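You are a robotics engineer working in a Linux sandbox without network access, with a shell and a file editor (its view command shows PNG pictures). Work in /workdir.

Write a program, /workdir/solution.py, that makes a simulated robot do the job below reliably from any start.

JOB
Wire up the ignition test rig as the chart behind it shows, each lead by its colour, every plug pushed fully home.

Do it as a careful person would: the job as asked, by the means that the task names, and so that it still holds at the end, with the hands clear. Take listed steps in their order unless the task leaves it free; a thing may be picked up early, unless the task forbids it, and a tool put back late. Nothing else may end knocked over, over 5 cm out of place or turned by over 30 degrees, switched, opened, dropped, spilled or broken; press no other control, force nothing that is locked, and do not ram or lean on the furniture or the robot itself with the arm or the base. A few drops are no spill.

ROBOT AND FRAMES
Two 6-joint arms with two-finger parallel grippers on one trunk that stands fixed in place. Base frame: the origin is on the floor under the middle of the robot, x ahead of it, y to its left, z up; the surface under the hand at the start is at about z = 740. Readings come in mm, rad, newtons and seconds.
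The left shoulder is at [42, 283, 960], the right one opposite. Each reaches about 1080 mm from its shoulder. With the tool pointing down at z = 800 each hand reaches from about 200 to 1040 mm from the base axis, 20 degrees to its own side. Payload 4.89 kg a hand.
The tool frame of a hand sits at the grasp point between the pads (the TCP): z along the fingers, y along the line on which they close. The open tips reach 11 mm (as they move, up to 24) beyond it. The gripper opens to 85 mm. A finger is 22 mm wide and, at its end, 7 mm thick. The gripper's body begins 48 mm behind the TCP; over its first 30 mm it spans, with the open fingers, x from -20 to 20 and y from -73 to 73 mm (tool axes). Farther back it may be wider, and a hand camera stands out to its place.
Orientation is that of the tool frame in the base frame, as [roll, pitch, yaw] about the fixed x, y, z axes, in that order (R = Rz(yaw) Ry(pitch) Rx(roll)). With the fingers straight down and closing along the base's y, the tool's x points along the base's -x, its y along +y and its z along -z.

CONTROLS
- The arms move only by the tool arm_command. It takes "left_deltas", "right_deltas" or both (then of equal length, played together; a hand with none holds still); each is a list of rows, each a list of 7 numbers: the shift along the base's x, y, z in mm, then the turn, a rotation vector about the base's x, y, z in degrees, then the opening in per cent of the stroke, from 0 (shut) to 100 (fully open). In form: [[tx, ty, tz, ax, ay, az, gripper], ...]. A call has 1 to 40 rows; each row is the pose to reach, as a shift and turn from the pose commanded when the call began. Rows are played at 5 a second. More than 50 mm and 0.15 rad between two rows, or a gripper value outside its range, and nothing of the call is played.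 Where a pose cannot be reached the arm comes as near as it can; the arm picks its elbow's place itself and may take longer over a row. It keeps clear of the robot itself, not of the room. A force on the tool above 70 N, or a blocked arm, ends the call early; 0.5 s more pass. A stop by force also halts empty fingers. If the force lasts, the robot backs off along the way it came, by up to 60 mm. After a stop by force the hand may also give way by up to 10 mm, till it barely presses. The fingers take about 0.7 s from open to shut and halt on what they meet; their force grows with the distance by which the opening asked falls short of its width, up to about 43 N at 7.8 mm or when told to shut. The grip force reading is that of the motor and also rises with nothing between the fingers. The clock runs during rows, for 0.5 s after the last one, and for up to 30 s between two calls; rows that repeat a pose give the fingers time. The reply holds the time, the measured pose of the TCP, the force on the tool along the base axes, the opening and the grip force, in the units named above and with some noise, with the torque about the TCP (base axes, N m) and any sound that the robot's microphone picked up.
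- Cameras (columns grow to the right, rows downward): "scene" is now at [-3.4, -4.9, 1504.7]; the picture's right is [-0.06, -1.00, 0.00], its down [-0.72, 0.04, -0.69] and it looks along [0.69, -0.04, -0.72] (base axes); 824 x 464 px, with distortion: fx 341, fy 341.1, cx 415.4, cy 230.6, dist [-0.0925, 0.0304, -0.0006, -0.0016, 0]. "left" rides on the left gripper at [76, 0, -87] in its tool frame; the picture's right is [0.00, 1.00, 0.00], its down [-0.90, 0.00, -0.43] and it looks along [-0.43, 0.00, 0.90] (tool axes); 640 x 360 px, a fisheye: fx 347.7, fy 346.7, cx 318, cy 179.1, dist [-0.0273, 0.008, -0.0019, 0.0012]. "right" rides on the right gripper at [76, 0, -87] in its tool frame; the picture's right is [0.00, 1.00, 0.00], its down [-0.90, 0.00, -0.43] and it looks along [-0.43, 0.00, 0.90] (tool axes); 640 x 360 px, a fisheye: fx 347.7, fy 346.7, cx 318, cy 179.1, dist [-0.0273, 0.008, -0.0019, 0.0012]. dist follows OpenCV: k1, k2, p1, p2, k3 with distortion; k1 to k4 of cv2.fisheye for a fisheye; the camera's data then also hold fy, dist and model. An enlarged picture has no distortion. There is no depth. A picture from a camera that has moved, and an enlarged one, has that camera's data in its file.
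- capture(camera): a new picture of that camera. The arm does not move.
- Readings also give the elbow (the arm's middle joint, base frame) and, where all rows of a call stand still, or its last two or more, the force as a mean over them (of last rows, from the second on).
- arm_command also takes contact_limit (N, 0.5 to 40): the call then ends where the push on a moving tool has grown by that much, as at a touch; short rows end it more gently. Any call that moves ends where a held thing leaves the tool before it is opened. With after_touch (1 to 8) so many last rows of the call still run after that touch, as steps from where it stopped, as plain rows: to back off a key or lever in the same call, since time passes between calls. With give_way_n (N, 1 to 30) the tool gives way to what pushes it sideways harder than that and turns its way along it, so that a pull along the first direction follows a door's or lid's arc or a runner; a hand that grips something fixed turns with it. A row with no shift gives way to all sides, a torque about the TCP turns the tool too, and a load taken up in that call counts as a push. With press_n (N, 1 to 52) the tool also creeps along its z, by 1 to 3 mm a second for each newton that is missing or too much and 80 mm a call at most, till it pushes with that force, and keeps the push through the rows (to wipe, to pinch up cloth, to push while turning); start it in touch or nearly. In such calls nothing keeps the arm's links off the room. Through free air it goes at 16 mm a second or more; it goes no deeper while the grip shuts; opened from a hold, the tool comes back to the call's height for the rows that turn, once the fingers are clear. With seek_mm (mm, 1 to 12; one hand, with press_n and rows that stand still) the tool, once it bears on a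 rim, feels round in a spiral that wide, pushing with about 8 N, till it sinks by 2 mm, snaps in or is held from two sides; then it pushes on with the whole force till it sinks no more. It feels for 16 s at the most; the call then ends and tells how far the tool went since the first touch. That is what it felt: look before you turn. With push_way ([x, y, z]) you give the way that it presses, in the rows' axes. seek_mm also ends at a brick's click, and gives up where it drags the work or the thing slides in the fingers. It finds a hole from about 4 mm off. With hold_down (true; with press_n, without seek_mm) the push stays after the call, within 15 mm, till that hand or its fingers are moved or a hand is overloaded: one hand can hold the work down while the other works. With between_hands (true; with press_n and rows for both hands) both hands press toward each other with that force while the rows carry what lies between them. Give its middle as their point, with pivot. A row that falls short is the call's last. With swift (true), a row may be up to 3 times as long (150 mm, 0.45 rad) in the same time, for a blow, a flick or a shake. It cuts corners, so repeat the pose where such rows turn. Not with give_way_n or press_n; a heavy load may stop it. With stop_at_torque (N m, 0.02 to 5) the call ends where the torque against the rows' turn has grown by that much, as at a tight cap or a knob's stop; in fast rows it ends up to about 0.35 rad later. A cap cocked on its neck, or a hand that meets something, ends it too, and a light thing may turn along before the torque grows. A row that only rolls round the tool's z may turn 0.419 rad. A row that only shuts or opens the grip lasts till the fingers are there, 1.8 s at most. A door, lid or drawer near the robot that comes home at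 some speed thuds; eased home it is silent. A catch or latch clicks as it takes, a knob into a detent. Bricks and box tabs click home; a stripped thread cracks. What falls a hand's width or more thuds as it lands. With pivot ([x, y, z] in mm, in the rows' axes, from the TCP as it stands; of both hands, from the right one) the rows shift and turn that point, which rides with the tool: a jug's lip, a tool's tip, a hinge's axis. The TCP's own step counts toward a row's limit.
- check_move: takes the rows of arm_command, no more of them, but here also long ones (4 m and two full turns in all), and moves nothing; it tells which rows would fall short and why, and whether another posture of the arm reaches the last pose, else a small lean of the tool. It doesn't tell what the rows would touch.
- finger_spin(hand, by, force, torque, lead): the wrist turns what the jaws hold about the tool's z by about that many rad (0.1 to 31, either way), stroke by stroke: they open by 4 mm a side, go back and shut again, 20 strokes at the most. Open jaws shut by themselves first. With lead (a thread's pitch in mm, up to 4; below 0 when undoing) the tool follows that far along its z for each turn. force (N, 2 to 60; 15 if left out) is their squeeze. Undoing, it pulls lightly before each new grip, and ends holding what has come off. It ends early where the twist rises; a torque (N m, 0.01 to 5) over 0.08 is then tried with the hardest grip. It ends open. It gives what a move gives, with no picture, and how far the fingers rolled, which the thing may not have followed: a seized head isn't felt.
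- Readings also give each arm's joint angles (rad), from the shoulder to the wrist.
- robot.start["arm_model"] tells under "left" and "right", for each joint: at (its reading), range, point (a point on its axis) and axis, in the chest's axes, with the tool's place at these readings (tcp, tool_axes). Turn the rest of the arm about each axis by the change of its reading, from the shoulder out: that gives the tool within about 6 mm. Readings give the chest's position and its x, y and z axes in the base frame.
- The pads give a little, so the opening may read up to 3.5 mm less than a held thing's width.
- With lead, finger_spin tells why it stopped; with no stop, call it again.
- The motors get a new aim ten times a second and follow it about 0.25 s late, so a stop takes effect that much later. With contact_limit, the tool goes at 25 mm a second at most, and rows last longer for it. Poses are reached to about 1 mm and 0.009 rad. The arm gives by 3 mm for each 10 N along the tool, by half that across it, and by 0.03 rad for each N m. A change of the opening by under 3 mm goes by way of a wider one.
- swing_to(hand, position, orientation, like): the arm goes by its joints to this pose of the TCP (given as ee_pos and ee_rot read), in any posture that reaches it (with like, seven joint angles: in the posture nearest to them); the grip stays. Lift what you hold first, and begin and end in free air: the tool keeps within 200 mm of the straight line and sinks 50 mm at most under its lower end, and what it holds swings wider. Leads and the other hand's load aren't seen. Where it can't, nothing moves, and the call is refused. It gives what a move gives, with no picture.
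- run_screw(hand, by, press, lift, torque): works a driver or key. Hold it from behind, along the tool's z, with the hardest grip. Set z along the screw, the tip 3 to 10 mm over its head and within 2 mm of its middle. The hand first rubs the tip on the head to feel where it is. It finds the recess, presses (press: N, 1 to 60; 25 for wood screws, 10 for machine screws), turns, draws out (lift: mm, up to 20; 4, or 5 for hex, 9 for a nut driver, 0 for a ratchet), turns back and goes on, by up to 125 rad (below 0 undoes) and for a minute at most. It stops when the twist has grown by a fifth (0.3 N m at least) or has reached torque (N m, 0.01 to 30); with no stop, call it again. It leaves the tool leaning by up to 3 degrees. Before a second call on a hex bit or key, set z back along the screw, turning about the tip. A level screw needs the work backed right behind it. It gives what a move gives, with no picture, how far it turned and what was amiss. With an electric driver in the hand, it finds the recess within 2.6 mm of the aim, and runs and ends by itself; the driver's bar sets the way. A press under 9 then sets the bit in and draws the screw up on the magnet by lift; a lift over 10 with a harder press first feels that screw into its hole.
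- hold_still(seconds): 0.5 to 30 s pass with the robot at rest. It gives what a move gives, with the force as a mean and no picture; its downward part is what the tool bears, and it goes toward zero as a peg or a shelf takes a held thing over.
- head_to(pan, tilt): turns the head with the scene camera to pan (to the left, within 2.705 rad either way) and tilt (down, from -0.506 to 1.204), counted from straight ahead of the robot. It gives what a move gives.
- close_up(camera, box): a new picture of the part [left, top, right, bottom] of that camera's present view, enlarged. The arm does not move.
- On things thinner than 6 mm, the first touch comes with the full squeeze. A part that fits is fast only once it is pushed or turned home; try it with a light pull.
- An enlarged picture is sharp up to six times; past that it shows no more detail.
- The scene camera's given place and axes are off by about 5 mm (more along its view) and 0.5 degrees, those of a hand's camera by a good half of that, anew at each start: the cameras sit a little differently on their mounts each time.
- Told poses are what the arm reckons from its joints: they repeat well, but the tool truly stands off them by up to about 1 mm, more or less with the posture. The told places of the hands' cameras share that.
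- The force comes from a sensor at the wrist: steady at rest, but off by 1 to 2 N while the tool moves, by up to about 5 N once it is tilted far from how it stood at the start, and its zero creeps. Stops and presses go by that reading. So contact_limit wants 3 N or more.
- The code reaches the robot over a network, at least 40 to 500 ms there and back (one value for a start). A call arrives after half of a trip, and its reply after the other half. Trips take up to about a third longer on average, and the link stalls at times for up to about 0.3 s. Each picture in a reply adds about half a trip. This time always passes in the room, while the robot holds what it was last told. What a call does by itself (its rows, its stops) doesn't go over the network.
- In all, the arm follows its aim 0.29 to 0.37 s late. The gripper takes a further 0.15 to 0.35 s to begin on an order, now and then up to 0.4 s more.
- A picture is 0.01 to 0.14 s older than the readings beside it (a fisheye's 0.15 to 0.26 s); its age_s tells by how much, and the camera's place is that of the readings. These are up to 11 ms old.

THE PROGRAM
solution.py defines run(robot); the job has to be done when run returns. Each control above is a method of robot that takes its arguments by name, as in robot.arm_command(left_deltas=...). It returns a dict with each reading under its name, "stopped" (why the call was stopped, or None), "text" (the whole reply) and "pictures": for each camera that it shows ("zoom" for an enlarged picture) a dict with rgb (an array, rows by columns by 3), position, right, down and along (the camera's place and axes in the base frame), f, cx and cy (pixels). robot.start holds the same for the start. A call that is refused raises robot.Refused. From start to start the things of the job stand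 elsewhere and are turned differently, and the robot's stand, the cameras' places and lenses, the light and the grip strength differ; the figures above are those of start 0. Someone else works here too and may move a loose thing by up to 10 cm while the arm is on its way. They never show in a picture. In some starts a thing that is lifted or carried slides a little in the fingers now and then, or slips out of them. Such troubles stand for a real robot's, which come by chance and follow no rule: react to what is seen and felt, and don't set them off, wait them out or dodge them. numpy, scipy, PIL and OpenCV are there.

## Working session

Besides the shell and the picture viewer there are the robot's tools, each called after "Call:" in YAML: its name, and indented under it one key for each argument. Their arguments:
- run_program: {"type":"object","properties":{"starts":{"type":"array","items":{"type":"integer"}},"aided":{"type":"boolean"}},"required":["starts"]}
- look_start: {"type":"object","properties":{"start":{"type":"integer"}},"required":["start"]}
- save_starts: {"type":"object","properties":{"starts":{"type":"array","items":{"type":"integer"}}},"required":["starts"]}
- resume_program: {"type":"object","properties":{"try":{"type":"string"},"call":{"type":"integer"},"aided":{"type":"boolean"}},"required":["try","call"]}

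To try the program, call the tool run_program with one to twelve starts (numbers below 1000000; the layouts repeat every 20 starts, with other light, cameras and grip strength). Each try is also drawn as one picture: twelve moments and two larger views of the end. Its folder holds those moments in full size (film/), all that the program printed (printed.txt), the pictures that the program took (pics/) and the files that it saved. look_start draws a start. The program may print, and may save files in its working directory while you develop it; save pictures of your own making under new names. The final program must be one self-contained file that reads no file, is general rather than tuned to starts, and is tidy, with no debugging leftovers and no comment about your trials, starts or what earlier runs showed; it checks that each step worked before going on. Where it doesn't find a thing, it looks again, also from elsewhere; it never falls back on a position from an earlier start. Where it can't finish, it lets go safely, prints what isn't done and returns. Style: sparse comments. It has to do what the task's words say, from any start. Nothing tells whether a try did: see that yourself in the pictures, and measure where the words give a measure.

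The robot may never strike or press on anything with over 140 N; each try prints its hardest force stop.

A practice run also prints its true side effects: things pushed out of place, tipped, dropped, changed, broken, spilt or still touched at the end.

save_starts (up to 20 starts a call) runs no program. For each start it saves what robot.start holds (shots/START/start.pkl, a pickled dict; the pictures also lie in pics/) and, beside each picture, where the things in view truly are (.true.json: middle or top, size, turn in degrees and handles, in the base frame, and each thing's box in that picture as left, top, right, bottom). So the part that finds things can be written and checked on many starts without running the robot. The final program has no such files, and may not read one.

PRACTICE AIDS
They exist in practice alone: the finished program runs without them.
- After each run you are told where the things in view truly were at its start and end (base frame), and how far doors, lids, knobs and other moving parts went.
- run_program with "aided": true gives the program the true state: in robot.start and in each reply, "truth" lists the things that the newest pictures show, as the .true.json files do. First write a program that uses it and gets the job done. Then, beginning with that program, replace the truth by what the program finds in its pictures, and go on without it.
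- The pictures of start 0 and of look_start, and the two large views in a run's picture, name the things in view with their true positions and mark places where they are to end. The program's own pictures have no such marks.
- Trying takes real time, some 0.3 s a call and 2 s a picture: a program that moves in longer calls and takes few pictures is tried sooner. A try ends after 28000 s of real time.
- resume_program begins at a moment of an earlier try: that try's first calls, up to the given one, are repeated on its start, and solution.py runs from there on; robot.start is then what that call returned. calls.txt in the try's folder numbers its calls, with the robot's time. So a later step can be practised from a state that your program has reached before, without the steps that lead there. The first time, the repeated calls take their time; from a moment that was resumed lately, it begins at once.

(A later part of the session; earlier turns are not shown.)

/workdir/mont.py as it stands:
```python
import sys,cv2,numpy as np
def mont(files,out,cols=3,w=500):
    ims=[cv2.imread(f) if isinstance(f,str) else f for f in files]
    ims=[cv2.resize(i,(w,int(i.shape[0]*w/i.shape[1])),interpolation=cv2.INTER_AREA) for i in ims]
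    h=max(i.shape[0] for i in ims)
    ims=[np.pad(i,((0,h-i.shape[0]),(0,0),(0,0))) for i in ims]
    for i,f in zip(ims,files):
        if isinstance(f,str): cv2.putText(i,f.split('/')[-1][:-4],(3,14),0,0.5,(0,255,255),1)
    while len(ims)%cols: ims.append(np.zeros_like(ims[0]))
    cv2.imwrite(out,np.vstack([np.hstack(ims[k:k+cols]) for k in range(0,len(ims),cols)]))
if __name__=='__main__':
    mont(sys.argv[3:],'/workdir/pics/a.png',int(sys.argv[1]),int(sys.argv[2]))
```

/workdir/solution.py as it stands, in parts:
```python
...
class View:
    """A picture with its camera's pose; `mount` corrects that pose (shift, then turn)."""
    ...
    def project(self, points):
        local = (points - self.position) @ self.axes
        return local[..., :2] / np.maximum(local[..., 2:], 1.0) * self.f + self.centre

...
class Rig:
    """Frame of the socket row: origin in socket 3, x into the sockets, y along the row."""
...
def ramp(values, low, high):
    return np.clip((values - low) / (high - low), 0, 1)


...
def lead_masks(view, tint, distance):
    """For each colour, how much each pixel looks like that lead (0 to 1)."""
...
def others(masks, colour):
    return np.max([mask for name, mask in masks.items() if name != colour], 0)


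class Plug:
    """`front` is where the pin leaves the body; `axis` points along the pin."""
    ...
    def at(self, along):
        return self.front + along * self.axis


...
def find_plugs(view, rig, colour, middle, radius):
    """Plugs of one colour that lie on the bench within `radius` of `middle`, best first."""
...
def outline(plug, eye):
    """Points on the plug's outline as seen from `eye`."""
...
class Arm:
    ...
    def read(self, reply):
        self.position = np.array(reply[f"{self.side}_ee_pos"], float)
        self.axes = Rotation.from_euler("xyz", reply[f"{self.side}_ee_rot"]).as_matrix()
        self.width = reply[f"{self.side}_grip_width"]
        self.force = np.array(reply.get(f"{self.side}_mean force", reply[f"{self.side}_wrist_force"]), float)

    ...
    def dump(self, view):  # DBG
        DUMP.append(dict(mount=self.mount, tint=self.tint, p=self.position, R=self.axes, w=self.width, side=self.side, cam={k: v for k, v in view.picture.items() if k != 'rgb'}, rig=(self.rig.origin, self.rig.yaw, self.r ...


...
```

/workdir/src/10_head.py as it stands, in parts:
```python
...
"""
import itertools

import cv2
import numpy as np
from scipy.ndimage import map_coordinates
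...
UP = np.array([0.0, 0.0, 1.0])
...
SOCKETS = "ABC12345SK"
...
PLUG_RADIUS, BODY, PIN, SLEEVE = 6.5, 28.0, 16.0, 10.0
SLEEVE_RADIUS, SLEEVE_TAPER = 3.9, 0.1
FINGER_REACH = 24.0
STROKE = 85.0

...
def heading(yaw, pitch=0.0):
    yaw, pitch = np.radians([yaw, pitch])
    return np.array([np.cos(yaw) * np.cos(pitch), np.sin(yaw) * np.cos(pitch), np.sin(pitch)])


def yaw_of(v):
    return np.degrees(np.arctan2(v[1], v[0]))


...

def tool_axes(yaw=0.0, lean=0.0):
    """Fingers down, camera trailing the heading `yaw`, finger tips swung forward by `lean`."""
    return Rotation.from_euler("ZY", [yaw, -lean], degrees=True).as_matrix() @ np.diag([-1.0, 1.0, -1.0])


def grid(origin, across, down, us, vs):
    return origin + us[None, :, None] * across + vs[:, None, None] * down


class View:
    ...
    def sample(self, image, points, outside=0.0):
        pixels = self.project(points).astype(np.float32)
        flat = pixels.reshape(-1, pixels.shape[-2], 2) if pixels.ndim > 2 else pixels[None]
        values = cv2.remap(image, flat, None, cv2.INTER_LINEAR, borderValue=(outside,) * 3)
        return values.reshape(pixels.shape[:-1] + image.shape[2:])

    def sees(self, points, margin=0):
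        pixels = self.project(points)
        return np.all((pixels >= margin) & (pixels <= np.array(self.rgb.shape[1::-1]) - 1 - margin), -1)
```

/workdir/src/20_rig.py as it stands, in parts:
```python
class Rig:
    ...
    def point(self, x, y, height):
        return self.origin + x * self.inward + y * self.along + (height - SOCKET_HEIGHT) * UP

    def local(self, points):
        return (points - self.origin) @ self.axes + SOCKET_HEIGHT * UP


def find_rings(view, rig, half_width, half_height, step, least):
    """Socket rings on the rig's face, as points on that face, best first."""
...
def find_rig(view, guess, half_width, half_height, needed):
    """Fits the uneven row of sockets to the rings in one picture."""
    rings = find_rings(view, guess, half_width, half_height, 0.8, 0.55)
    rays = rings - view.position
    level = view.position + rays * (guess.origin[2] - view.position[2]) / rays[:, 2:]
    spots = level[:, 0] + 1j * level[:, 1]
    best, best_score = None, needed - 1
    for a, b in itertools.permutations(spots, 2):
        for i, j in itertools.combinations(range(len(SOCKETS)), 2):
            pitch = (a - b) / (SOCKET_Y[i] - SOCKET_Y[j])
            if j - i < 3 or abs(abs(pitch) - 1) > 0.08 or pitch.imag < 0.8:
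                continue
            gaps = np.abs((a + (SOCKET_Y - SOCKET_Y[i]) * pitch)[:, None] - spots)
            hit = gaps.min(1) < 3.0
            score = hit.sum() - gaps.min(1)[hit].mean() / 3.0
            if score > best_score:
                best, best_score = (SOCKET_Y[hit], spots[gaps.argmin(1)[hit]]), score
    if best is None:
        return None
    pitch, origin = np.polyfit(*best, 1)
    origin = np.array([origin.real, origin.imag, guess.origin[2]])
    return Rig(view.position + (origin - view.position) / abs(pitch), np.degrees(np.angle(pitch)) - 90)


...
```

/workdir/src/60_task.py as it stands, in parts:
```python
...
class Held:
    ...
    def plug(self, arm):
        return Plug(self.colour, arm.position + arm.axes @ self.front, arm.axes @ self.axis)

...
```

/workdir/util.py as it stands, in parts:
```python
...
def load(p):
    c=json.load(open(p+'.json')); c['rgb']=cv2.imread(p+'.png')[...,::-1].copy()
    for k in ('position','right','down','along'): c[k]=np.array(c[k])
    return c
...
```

View /workdir/pics/a.png

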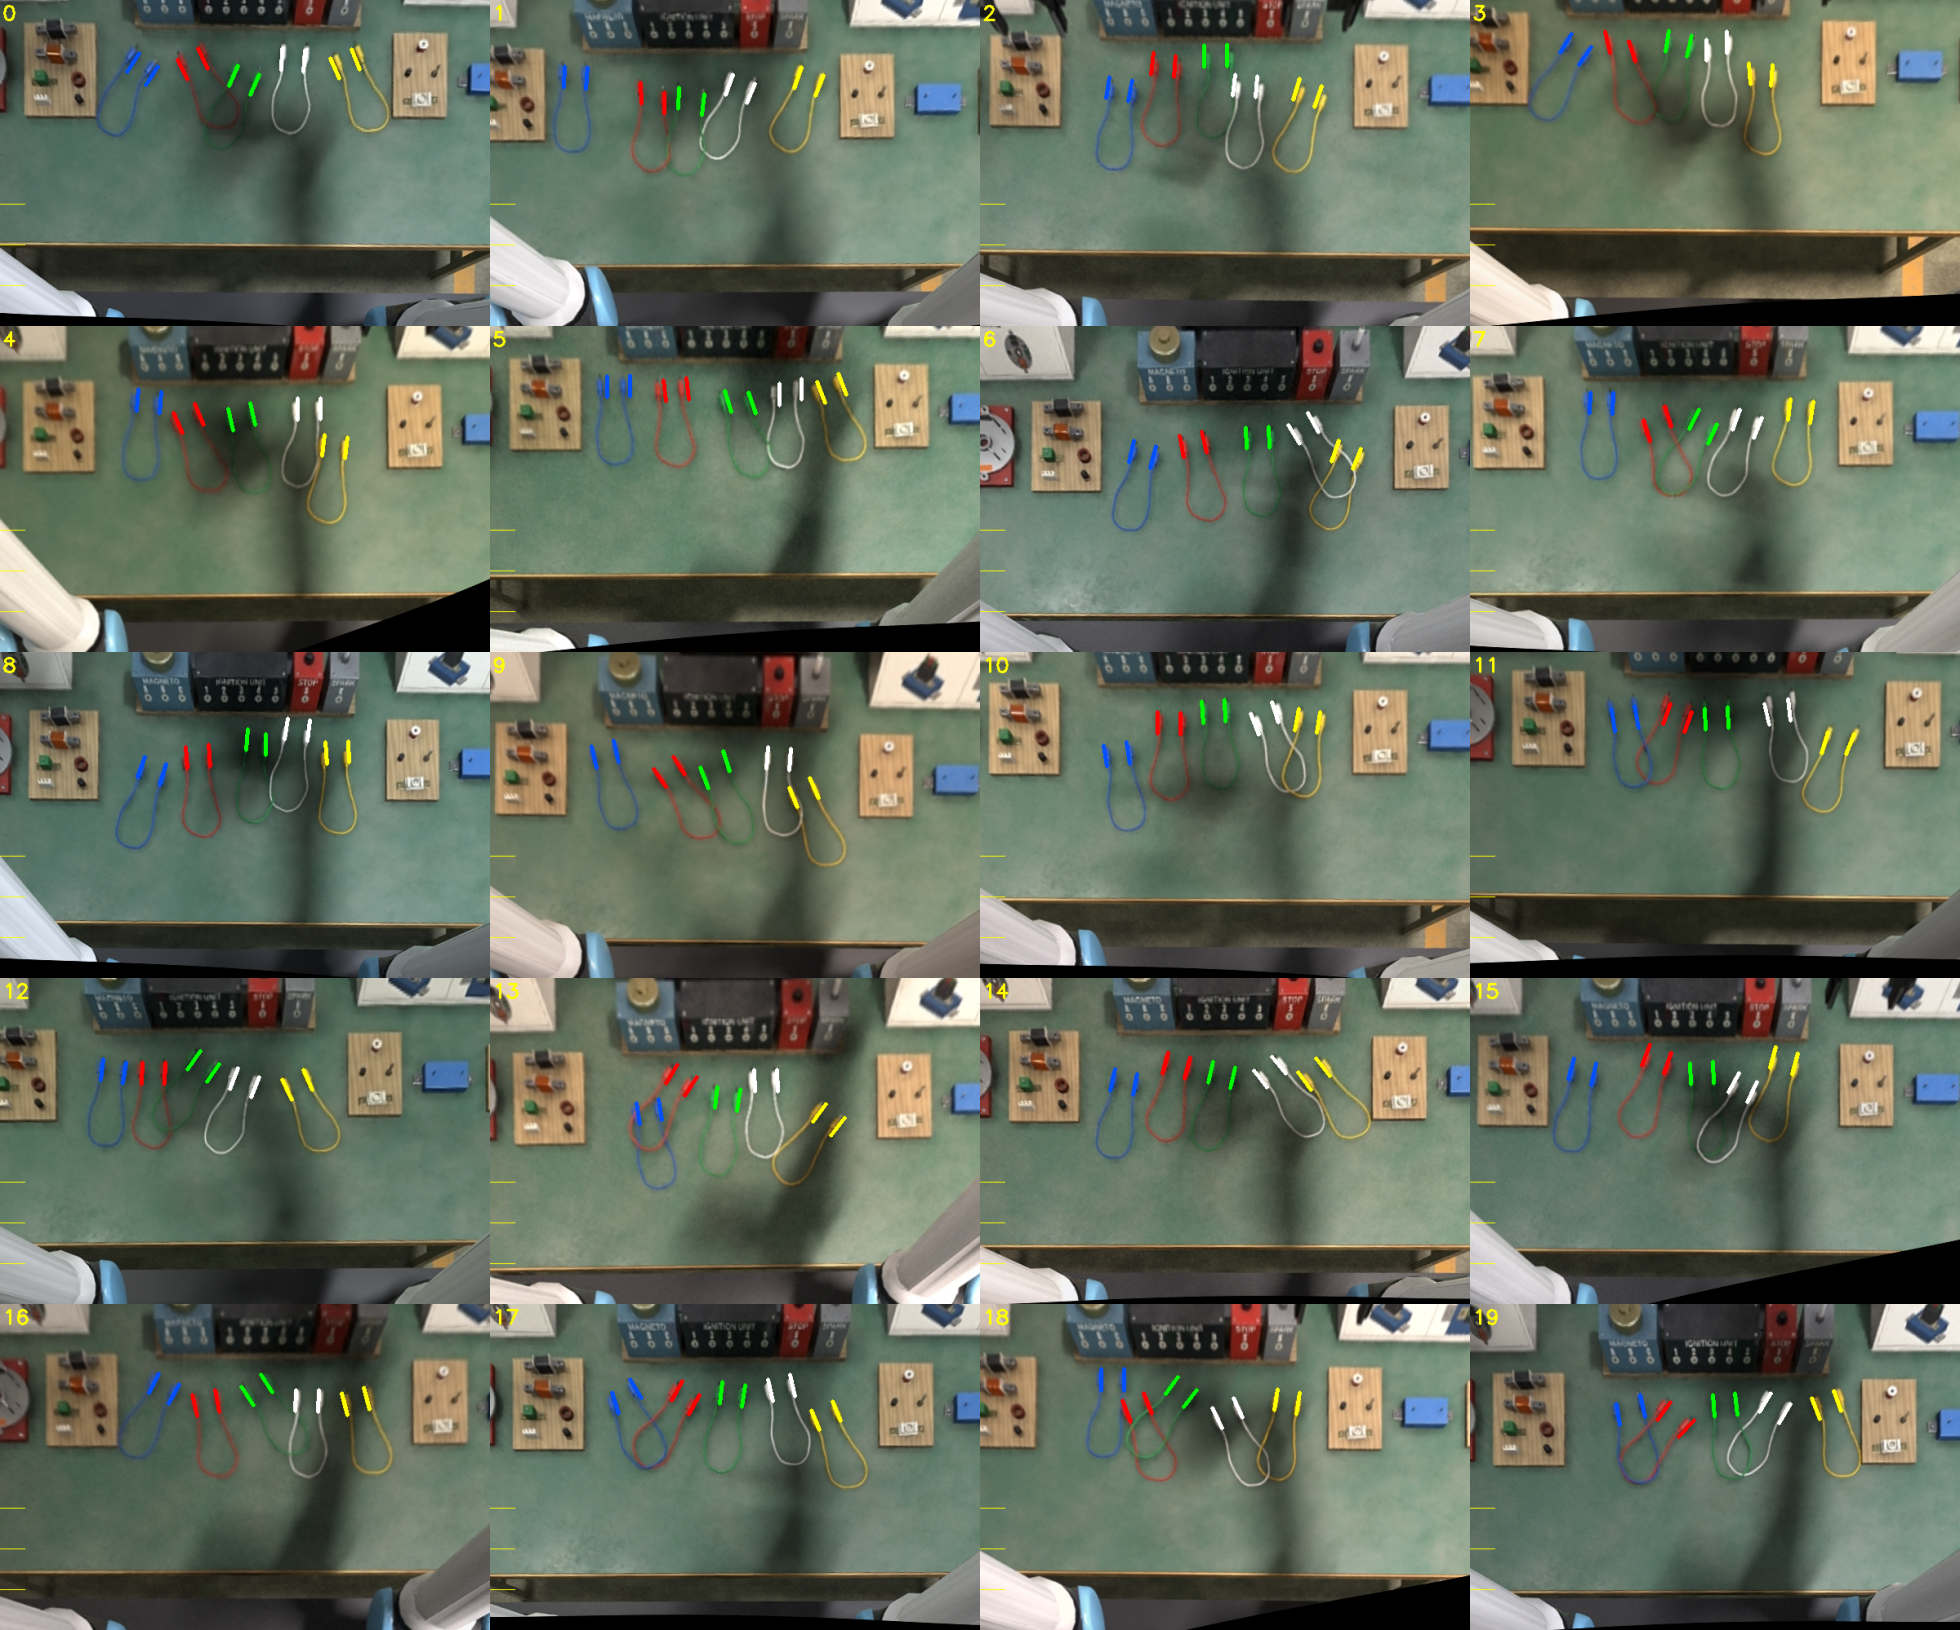

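```bash
cd /workdir; for s in 0 2 13; do grep -E "^seat" runs/006_start$s/printed.txt | tr '\n' ';'; echo; done; grep -E "push.*False" -B3 runs/006_start13/printed.txt | cut -c1-150; cat > dv.py <<'E'
import glob,pickle,cv2,numpy as np
import solution as S
from util import load
class Run:
    def __init__(s,d):
        s.D,s.CL=pickle.load(open(f'runs/{d}/dump.pkl','rb'))
        f=sorted(glob.glob(f'runs/{d}/pics/*zoom.png'),key=lambda p:int(p.split('/')[-1].split('_')[0]))
        s.f=f[len(f)-len(s.D):]
    def rig(s,i): return S.Rig(*s.D[i]['rig'])
    def view(s,i,dist=200):
        d=s.D[i]; pic=dict(d['cam'],rgb=cv2.imread(s.f[i])[...,::-1].copy())
        v=S.View(pic,d['mount']); v.blind=np.zeros(v.rgb.shape[:2],np.float32)
        tip=S.FINGER_REACH+1-12*(d['w']/85)**3
        for side in (-1,1):
            pad=np.array([(x,side*(d['w']/2+y),z) for x in (-12,12.5) for y in (1.0,10) for z in (-45,tip)])
            cv2.fillConvexPoly(v.blind,cv2.convexHull(v.project(d['p']+pad@d['R'].T).clip(-5000,5000).astype(np.int32)),1.0)
        v.masks={c:m*(1-v.blind) for c,m in S.lead_masks(v,d['tint'],dist).items()}
        return v
E
cat > t6.py <<'E'
from dv import *
from mont import mont
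W=['red','blue','green','blue','red','yellow','green','white','white','yellow']
ims=[]
for s in (0,2,13):
    r=Run(f'006_start{s}')
    for k,y in enumerate((170,40,-60,-190)):
        i=len(r.D)-4+k; v=r.view(i); rig=r.rig(i); im=v.rgb[...,::-1].copy()
        for j in np.flatnonzero(np.abs(S.SOCKET_Y-y)<=60):
            for p in v.project(S.outline(S.Plug(W[j],rig.sockets[j],rig.inward),v.position)): cv2.circle(im,tuple(np.round(p).astype(int)),1,(255,0,255),-1)
        h=im.shape[0]; ims.append(im[int(h*.25):int(h*.8)])
print(im.shape)
mont(ims,'pics/a.png',3,640)
E
python3 t6.py
```

```text
seat A [ 0.2  0.1 -0. ] 1.0;seat B [-3.  -0.2 -0.1] 1.0;seat C [0. 0. 0.] 0.0;seat 1 [0.2 0.3 0.1] 1.0;seat 2 [0.  0.3 0.1] 1.0;seat 3 [ 0.3 -0.3  0.4] 0.85;seat 3 [1.1 0.1 0.5] 0.68;seat 4 [0.8 0.  0. ] 1.0;seat 5 [2.8 0.1 0.4] 0.94;seat S [-0.1  0.   0.2] 1.0;seat K [ 0.4  0.3 -0.1] 1.0;
seat A [ 0.6  0.1 -0. ] 1.0;seat B [0.8 0.  0.1] 1.0;seat C [ 0.4 -0.1 -0.2] 1.0;seat 1 [0.5 0.3 0.1] 1.0;seat 2 [0.4 0.3 0.1] 1.0;seat 3 [ 0.2 -0.3  0.5] 0.88;seat 3 [0.2 0.5 0.5] 0.82;seat 4 [0.  0.4 0. ] 1.0;seat 5 [1.2 0.4 0.2] 0.76;seat S [0.4 0.4 0.1] 0.86;seat K [0.6 0.7 0.1] 1.0;
seat A [0. 0. 0.] 0.0;seat B [ 0.1 -0.1  0.1] 1.0;seat C [-0.1 -0.2 -0.3] 1.0;seat 1 [-0.1 -0.   0.1] 1.0;seat 2 [-0.  -0.1  0. ] 1.0;seat 3 [-0.1 -0.5  0.4] 0.91;seat 3 [0.7 0.1 0.4] 0.79;seat 4 [ 0.5 -0.1 -0. ] 1.0;seat 5 [ 0.9 -0.1  0.1] 0.76;seat S [-0.1 -0.2  0.2] 1.0;seat K [ 0.1  0.3 -0.2] 1.0;
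   hold 27 [ 1.4  0.6 -1.1] pitch -0.1 2.2 score 0.91 snag 0.0
   hold 28 [ 2.3  0.7 -1.4] pitch 0.7 7.2 score 0.94 snag 0.0
   stop: stopped in row 8 (right hand): the force on the tool changed by as much as was asked; the commanded pose now l [676.    6.6 810.3] [-2.7 -0.2
   push [-15.1   1.5   2. ] [-2.2 -0.3 -0.7] False 12.1
--
   hold 82 [ 2.9 -0.8 -1.4] pitch -0.5 2.7 score 0.85 snag 0.0
   hold 83 [ 0.9 -1.2  0.1] pitch 0.3 3.8 score 0.46 snag 0.0
   stop: stopped in row 8 (left hand): the force on the tool changed by as much as was asked; the commanded pose now li [677.   81.7 806.5] [-2.1  2.3
   push [-15.   -1.9   1. ] [-2.4  0.3 -0.2] False 12.1
(640, 640, 3)
```

View /workdir/pics/a.png

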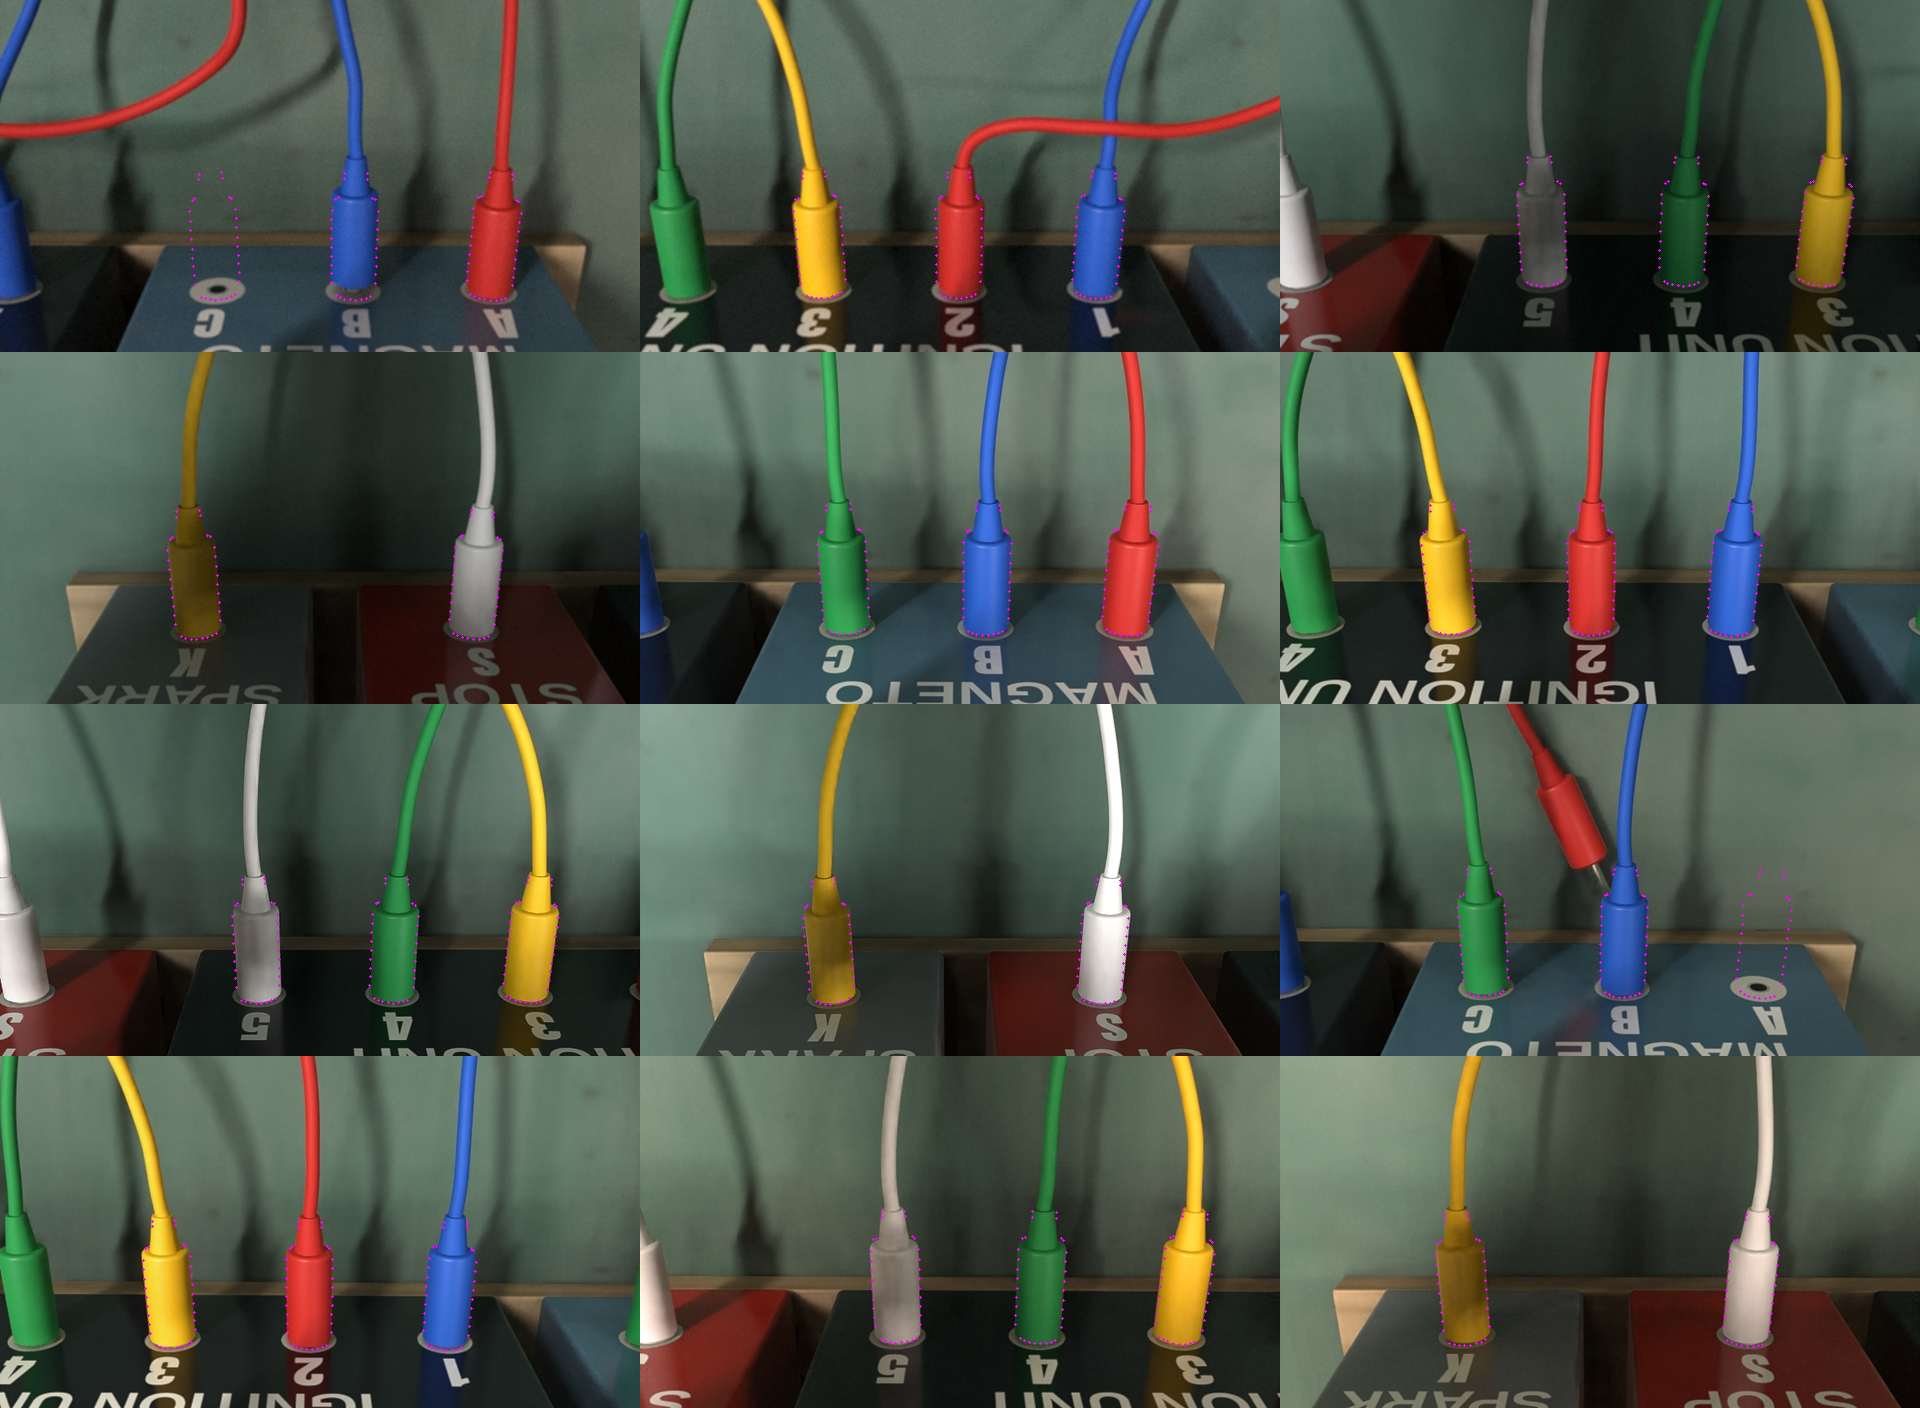

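```bash
cd /workdir; cat > t7.py <<'E'
from dv import *
W=['red','blue','green','blue','red','yellow','green','white','white','yellow']
def stand_out(view, plug):
    gaps = np.arange(-2.0, 17, 0.1)
    edge = S.outline(plug, view.position)[-4:]
    mask = cv2.GaussianBlur(view.masks[plug.colour],(0,0),1.0)
    inside, outside = (view.sample(mask, edge - (gaps[:, None, None] + s) * plug.axis).mean(1) for s in (-1.2, 1.2))
    step=inside-outside
    w=np.clip(step-0.7*step.max(),0,None)
    return gaps@w/max(w.sum(),1e-6), step.max()
def stand_out2(view, plug):
    gaps = np.arange(-2.0, 17, 0.1)
    edge = S.outline(plug, view.position)[-4:]
    img = np.log(cv2.GaussianBlur(view.rgb.astype(np.float32),(0,0),1.0)+10)
    inside, outside = (view.sample(img, edge - (gaps[:, None, None] + s) * plug.axis) for s in (-0.6, 0.6))
    step=np.linalg.norm((inside-outside).mean(1),axis=-1)
    return gaps[step.argmax()], step.max()
for s in (0,2,13,18):
    r=Run(f'006_start{s}'); o=[];o2=[]
    for k,y in enumerate((170,40,-60,-190)):
        i=len(r.D)-4+k; v=r.view(i); rig=r.rig(i)
        for j in np.flatnonzero(np.abs(S.SOCKET_Y-y)<=50):
            p=S.Plug(W[j],rig.sockets[j],rig.inward)
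            o.append('%s %.1f/%.2f'%(S.SOCKETS[j],*stand_out(v,p)));o2.append('%s %.1f/%.2f'%(S.SOCKETS[j],*stand_out2(v,p)))
    print(*o,sep=' | ');print(*o2,sep=' | ');print()
E
python3 t7.py; grep -n -i "force" runs/006_start18/calls.txt | head -3; sed -n 30,36p runs/006_start18/calls.txt | cut -c1-300
```

```text
A -0.4/0.99 | B 2.9/0.98 | C 0.0/0.00 | 1 -0.2/0.97 | 2 -0.1/0.77 | 3 -0.1/0.94 | 4 -1.0/0.99 | 5 -1.6/0.87 | S 0.1/0.99 | K -0.5/0.98
A -0.4/0.86 | B 3.0/0.65 | C 16.5/0.06 | 1 -0.1/0.61 | 2 0.2/0.52 | 3 -0.3/0.65 | 4 -1.2/0.36 | 5 -1.0/0.34 | S 0.0/1.33 | K -0.6/0.62

A -0.8/0.99 | B -0.8/0.99 | C -0.7/0.99 | 1 -0.5/0.99 | 2 -0.5/0.98 | 3 -0.1/0.90 | 4 -0.2/0.96 | 5 -1.3/0.91 | S -0.4/0.94 | K -0.6/0.90
A -0.8/1.07 | B -0.7/0.76 | C -0.6/0.65 | 1 -0.4/0.81 | 2 -0.5/0.83 | 3 -0.2/0.71 | 4 -0.4/0.41 | 5 -0.2/0.63 | S -0.2/1.04 | K -0.7/0.57

A 0.0/0.00 | B -0.1/0.99 | C -0.2/0.97 | 1 0.1/0.98 | 2 -0.1/0.99 | 3 0.2/0.92 | 4 -0.7/0.99 | 5 -1.0/0.99 | S 0.1/0.99 | K -0.2/0.97
A -2.0/0.03 | B -0.1/0.62 | C -0.2/0.58 | 1 0.1/0.64 | 2 -0.2/0.85 | 3 0.2/0.76 | 4 -0.9/0.39 | 5 -0.8/0.65 | S 0.1/1.25 | K -0.2/0.62

A 0.0/0.99 | B -0.6/0.99 | C -0.5/0.99 | 1 -0.7/0.99 | 2 0.0/0.00 | 3 -0.5/0.92 | 4 -0.4/0.99 | 5 -0.3/0.99 | S 0.1/0.99 | K -0.4/0.99
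A 0.1/0.96 | B -0.5/0.73 | C -0.3/0.71 | 1 -0.6/0.63 | 2 14.9/0.07 | 3 -0.4/0.69 | 4 -0.6/0.44 | 5 -0.3/1.36 | S 0.1/1.47 | K -0.5/0.68

30 39.5 s arm_command
31 39.7 s close_up
32 42.4 s arm_command
33 42.6 s close_up
34 45.3 s arm_command
35 45.4 s close_up
36 47.0 s arm_command
```

```bash
cd /workdir; python3 - <<'E'
import re
p='src/10_head.py'; s=open(p).read()
s=s.replace("import itertools\n\nimport cv2","import itertools\nfrom collections import Counter\n\nimport cv2")
s=s.replace("SLEEVE_RADIUS, SLEEVE_TAPER = 3.9, 0.1\n","SLEEVE_RADIUS, SLEEVE_TAPER = 3.9, 0.1\nCABLE, CABLE_STEP = 345.0, 8.0\n")
s=s.replace("    yaw, pitch = np.radians([yaw, pitch])\n    return np.array([np.cos(yaw) * np.cos(pitch), np.sin(yaw) * np.cos(pitch), np.sin(pitch)])",
"    yaw, pitch = np.radians(np.broadcast_arrays(yaw, pitch))\n    return np.stack([np.cos(yaw) * np.cos(pitch), np.sin(yaw) * np.cos(pitch), np.sin(pitch)], -1)")
s=s.replace('''def tool_axes(''','''def level_distance(a, b):
    return np.linalg.norm((a - b)[..., :2], axis=-1)


def tool_axes(''',1)
s=s.replace('''    def sees(self''','''    def behind(self, point, height):
        """Where the line of sight through the point comes to this height."""
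        ray = point - self.position
        return self.position + ray * (height - self.position[2]) / ray[..., 2:]

    def sees(self''',1)
open(p,'w').write(s)
p='src/20_rig.py'; s=open(p).read()
s=s.replace('''    rings = find_rings(view, guess, half_width, half_height, 0.8, 0.55)
    rays = rings - view.position
    level = view.position + rays * (guess.origin[2] - view.position[2]) / rays[:, 2:]
''','''    level = view.behind(find_rings(view, guess, half_width, half_height, 0.8, 0.55), guess.origin[2])
''')
open(p,'w').write(s)
E
grep -n "\.rays(" src/*.py
cat > src/35_cable.py <<'E'
def stand_out(view, plug):
    """How far a plug stands out from its seat, by its rear shoulder; None if it is not there."""
    mask = cv2.GaussianBlur(view.masks[plug.colour], (0, 0), 1.0)
    if view.sample(mask, grid(plug.front, np.cross(UP, plug.axis), plug.axis,
                              np.arange(-4.0, 5), np.arange(-28.0, -17))).mean() < 0.3:
        return None
    gaps = np.arange(-2.0, PIN, 0.1)
    shoulder = outline(plug, view.position)[-4:]
    inside, outside = (view.sample(mask, shoulder - (gaps[:, None, None] + s) * plug.axis).mean(1) for s in (-1.2, 1.2))
    step = inside - outside
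    if step.max() < 0.3:
        return 2.0
    return np.average(gaps, weights=np.maximum(step - 0.7 * step.max(), 0))


def crowding(view, colour, point, axis):
    """How much other cable (0 to 1) shows where the fingers would stand round this point."""
    across = np.arange(-22.0, 23)
    patch = grid(point, np.cross(UP, axis), axis, across, np.arange(-15.0, 16))
    own = view.sample(view.masks[colour], patch) * (np.abs(across) > 11)
    return ramp((view.sample(others(view.masks, colour), patch) + own).mean(), 0, 0.08)


def trace_cable(view, rig, plug):
    """The run of the cable behind a plug as it shows against the bench, by a beam search."""
    evidence = np.maximum(view.masks[plug.colour], 0.4 * others(view.masks, plug.colour))
    evidence = cv2.GaussianBlur(evidence, (0, 0), 1.2)
    front, tail = (view.behind(plug.at(-s), rig.bench + 3) for s in (0, BODY + SLEEVE))
    paths, yaws, scores = tail[None, None], np.array([yaw_of(tail - front)]), np.zeros(1)
    turns = np.array([-34.0, -22, -12, -5, 0, 5, 12, 22, 34])
    for _ in range(int(CABLE / CABLE_STEP)):
        yaws = yaws[:, None] + turns
        steps = CABLE_STEP * heading(yaws)
        ends = paths[:, -1:] + steps
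        scores = scores[:, None] + view.sample(evidence, ends) + view.sample(evidence, ends - steps / 2) - (turns / 45) ** 2
        order = np.argsort(-scores.ravel())
        cells = np.round(np.dstack([ends[..., :2] / 1.5, yaws / 8])).reshape(-1, 3)[order]
        keep = order[np.sort(np.unique(cells, axis=0, return_index=True)[1])[:250]]
        paths = np.concatenate([paths[keep // len(turns)], ends.reshape(-1, 1, 3)[keep]], 1)
        yaws, scores = yaws.ravel()[keep], scores.ravel()[keep]
    return paths[0]


E
cat src/*.py > solution.py
cat > t8.py <<'E'
from dv import *
from mont import mont
import time
ims=[]
for s,idx in ((0,(0,43,57,81)),(13,(0,49,70,94)),(18,(0,42,70,77))):
    r=Run(f'006_start{s}')
    for i in idx:
        v=r.view(i,360); rig=r.rig(i); im=cv2.resize(v.rgb[...,::-1].copy(),None,fx=2,fy=2)
        for c in S.INK_CHROMA:
            P=[p for p in S.find_plugs(v,rig,c,rig.point(-150,0,0),520) if abs(rig.local(p.middle)[1])<420][:1]
            if not P:
                j=dict(red=4,blue=1,green=6,yellow=9,white=7)[c]; P=[S.Plug(c,rig.sockets[j],rig.inward)]
            t=time.time(); path=S.trace_cable(v,rig,P[0]); t=time.time()-t
            for k,p in enumerate(v.project(path)): cv2.circle(im,tuple(np.round(2*p+.5).astype(int)),4 if k in(0,21) else 2,(255,0,255),-1)
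        h=im.shape[0]; ims.append(im[int(h*.27):int(h*.75),int(h*.08):int(h*.92)])
print(t)
mont(ims,'pics/a.png',3,640)
E
python3 t8.py
```

```text
0.07533621788024902
```

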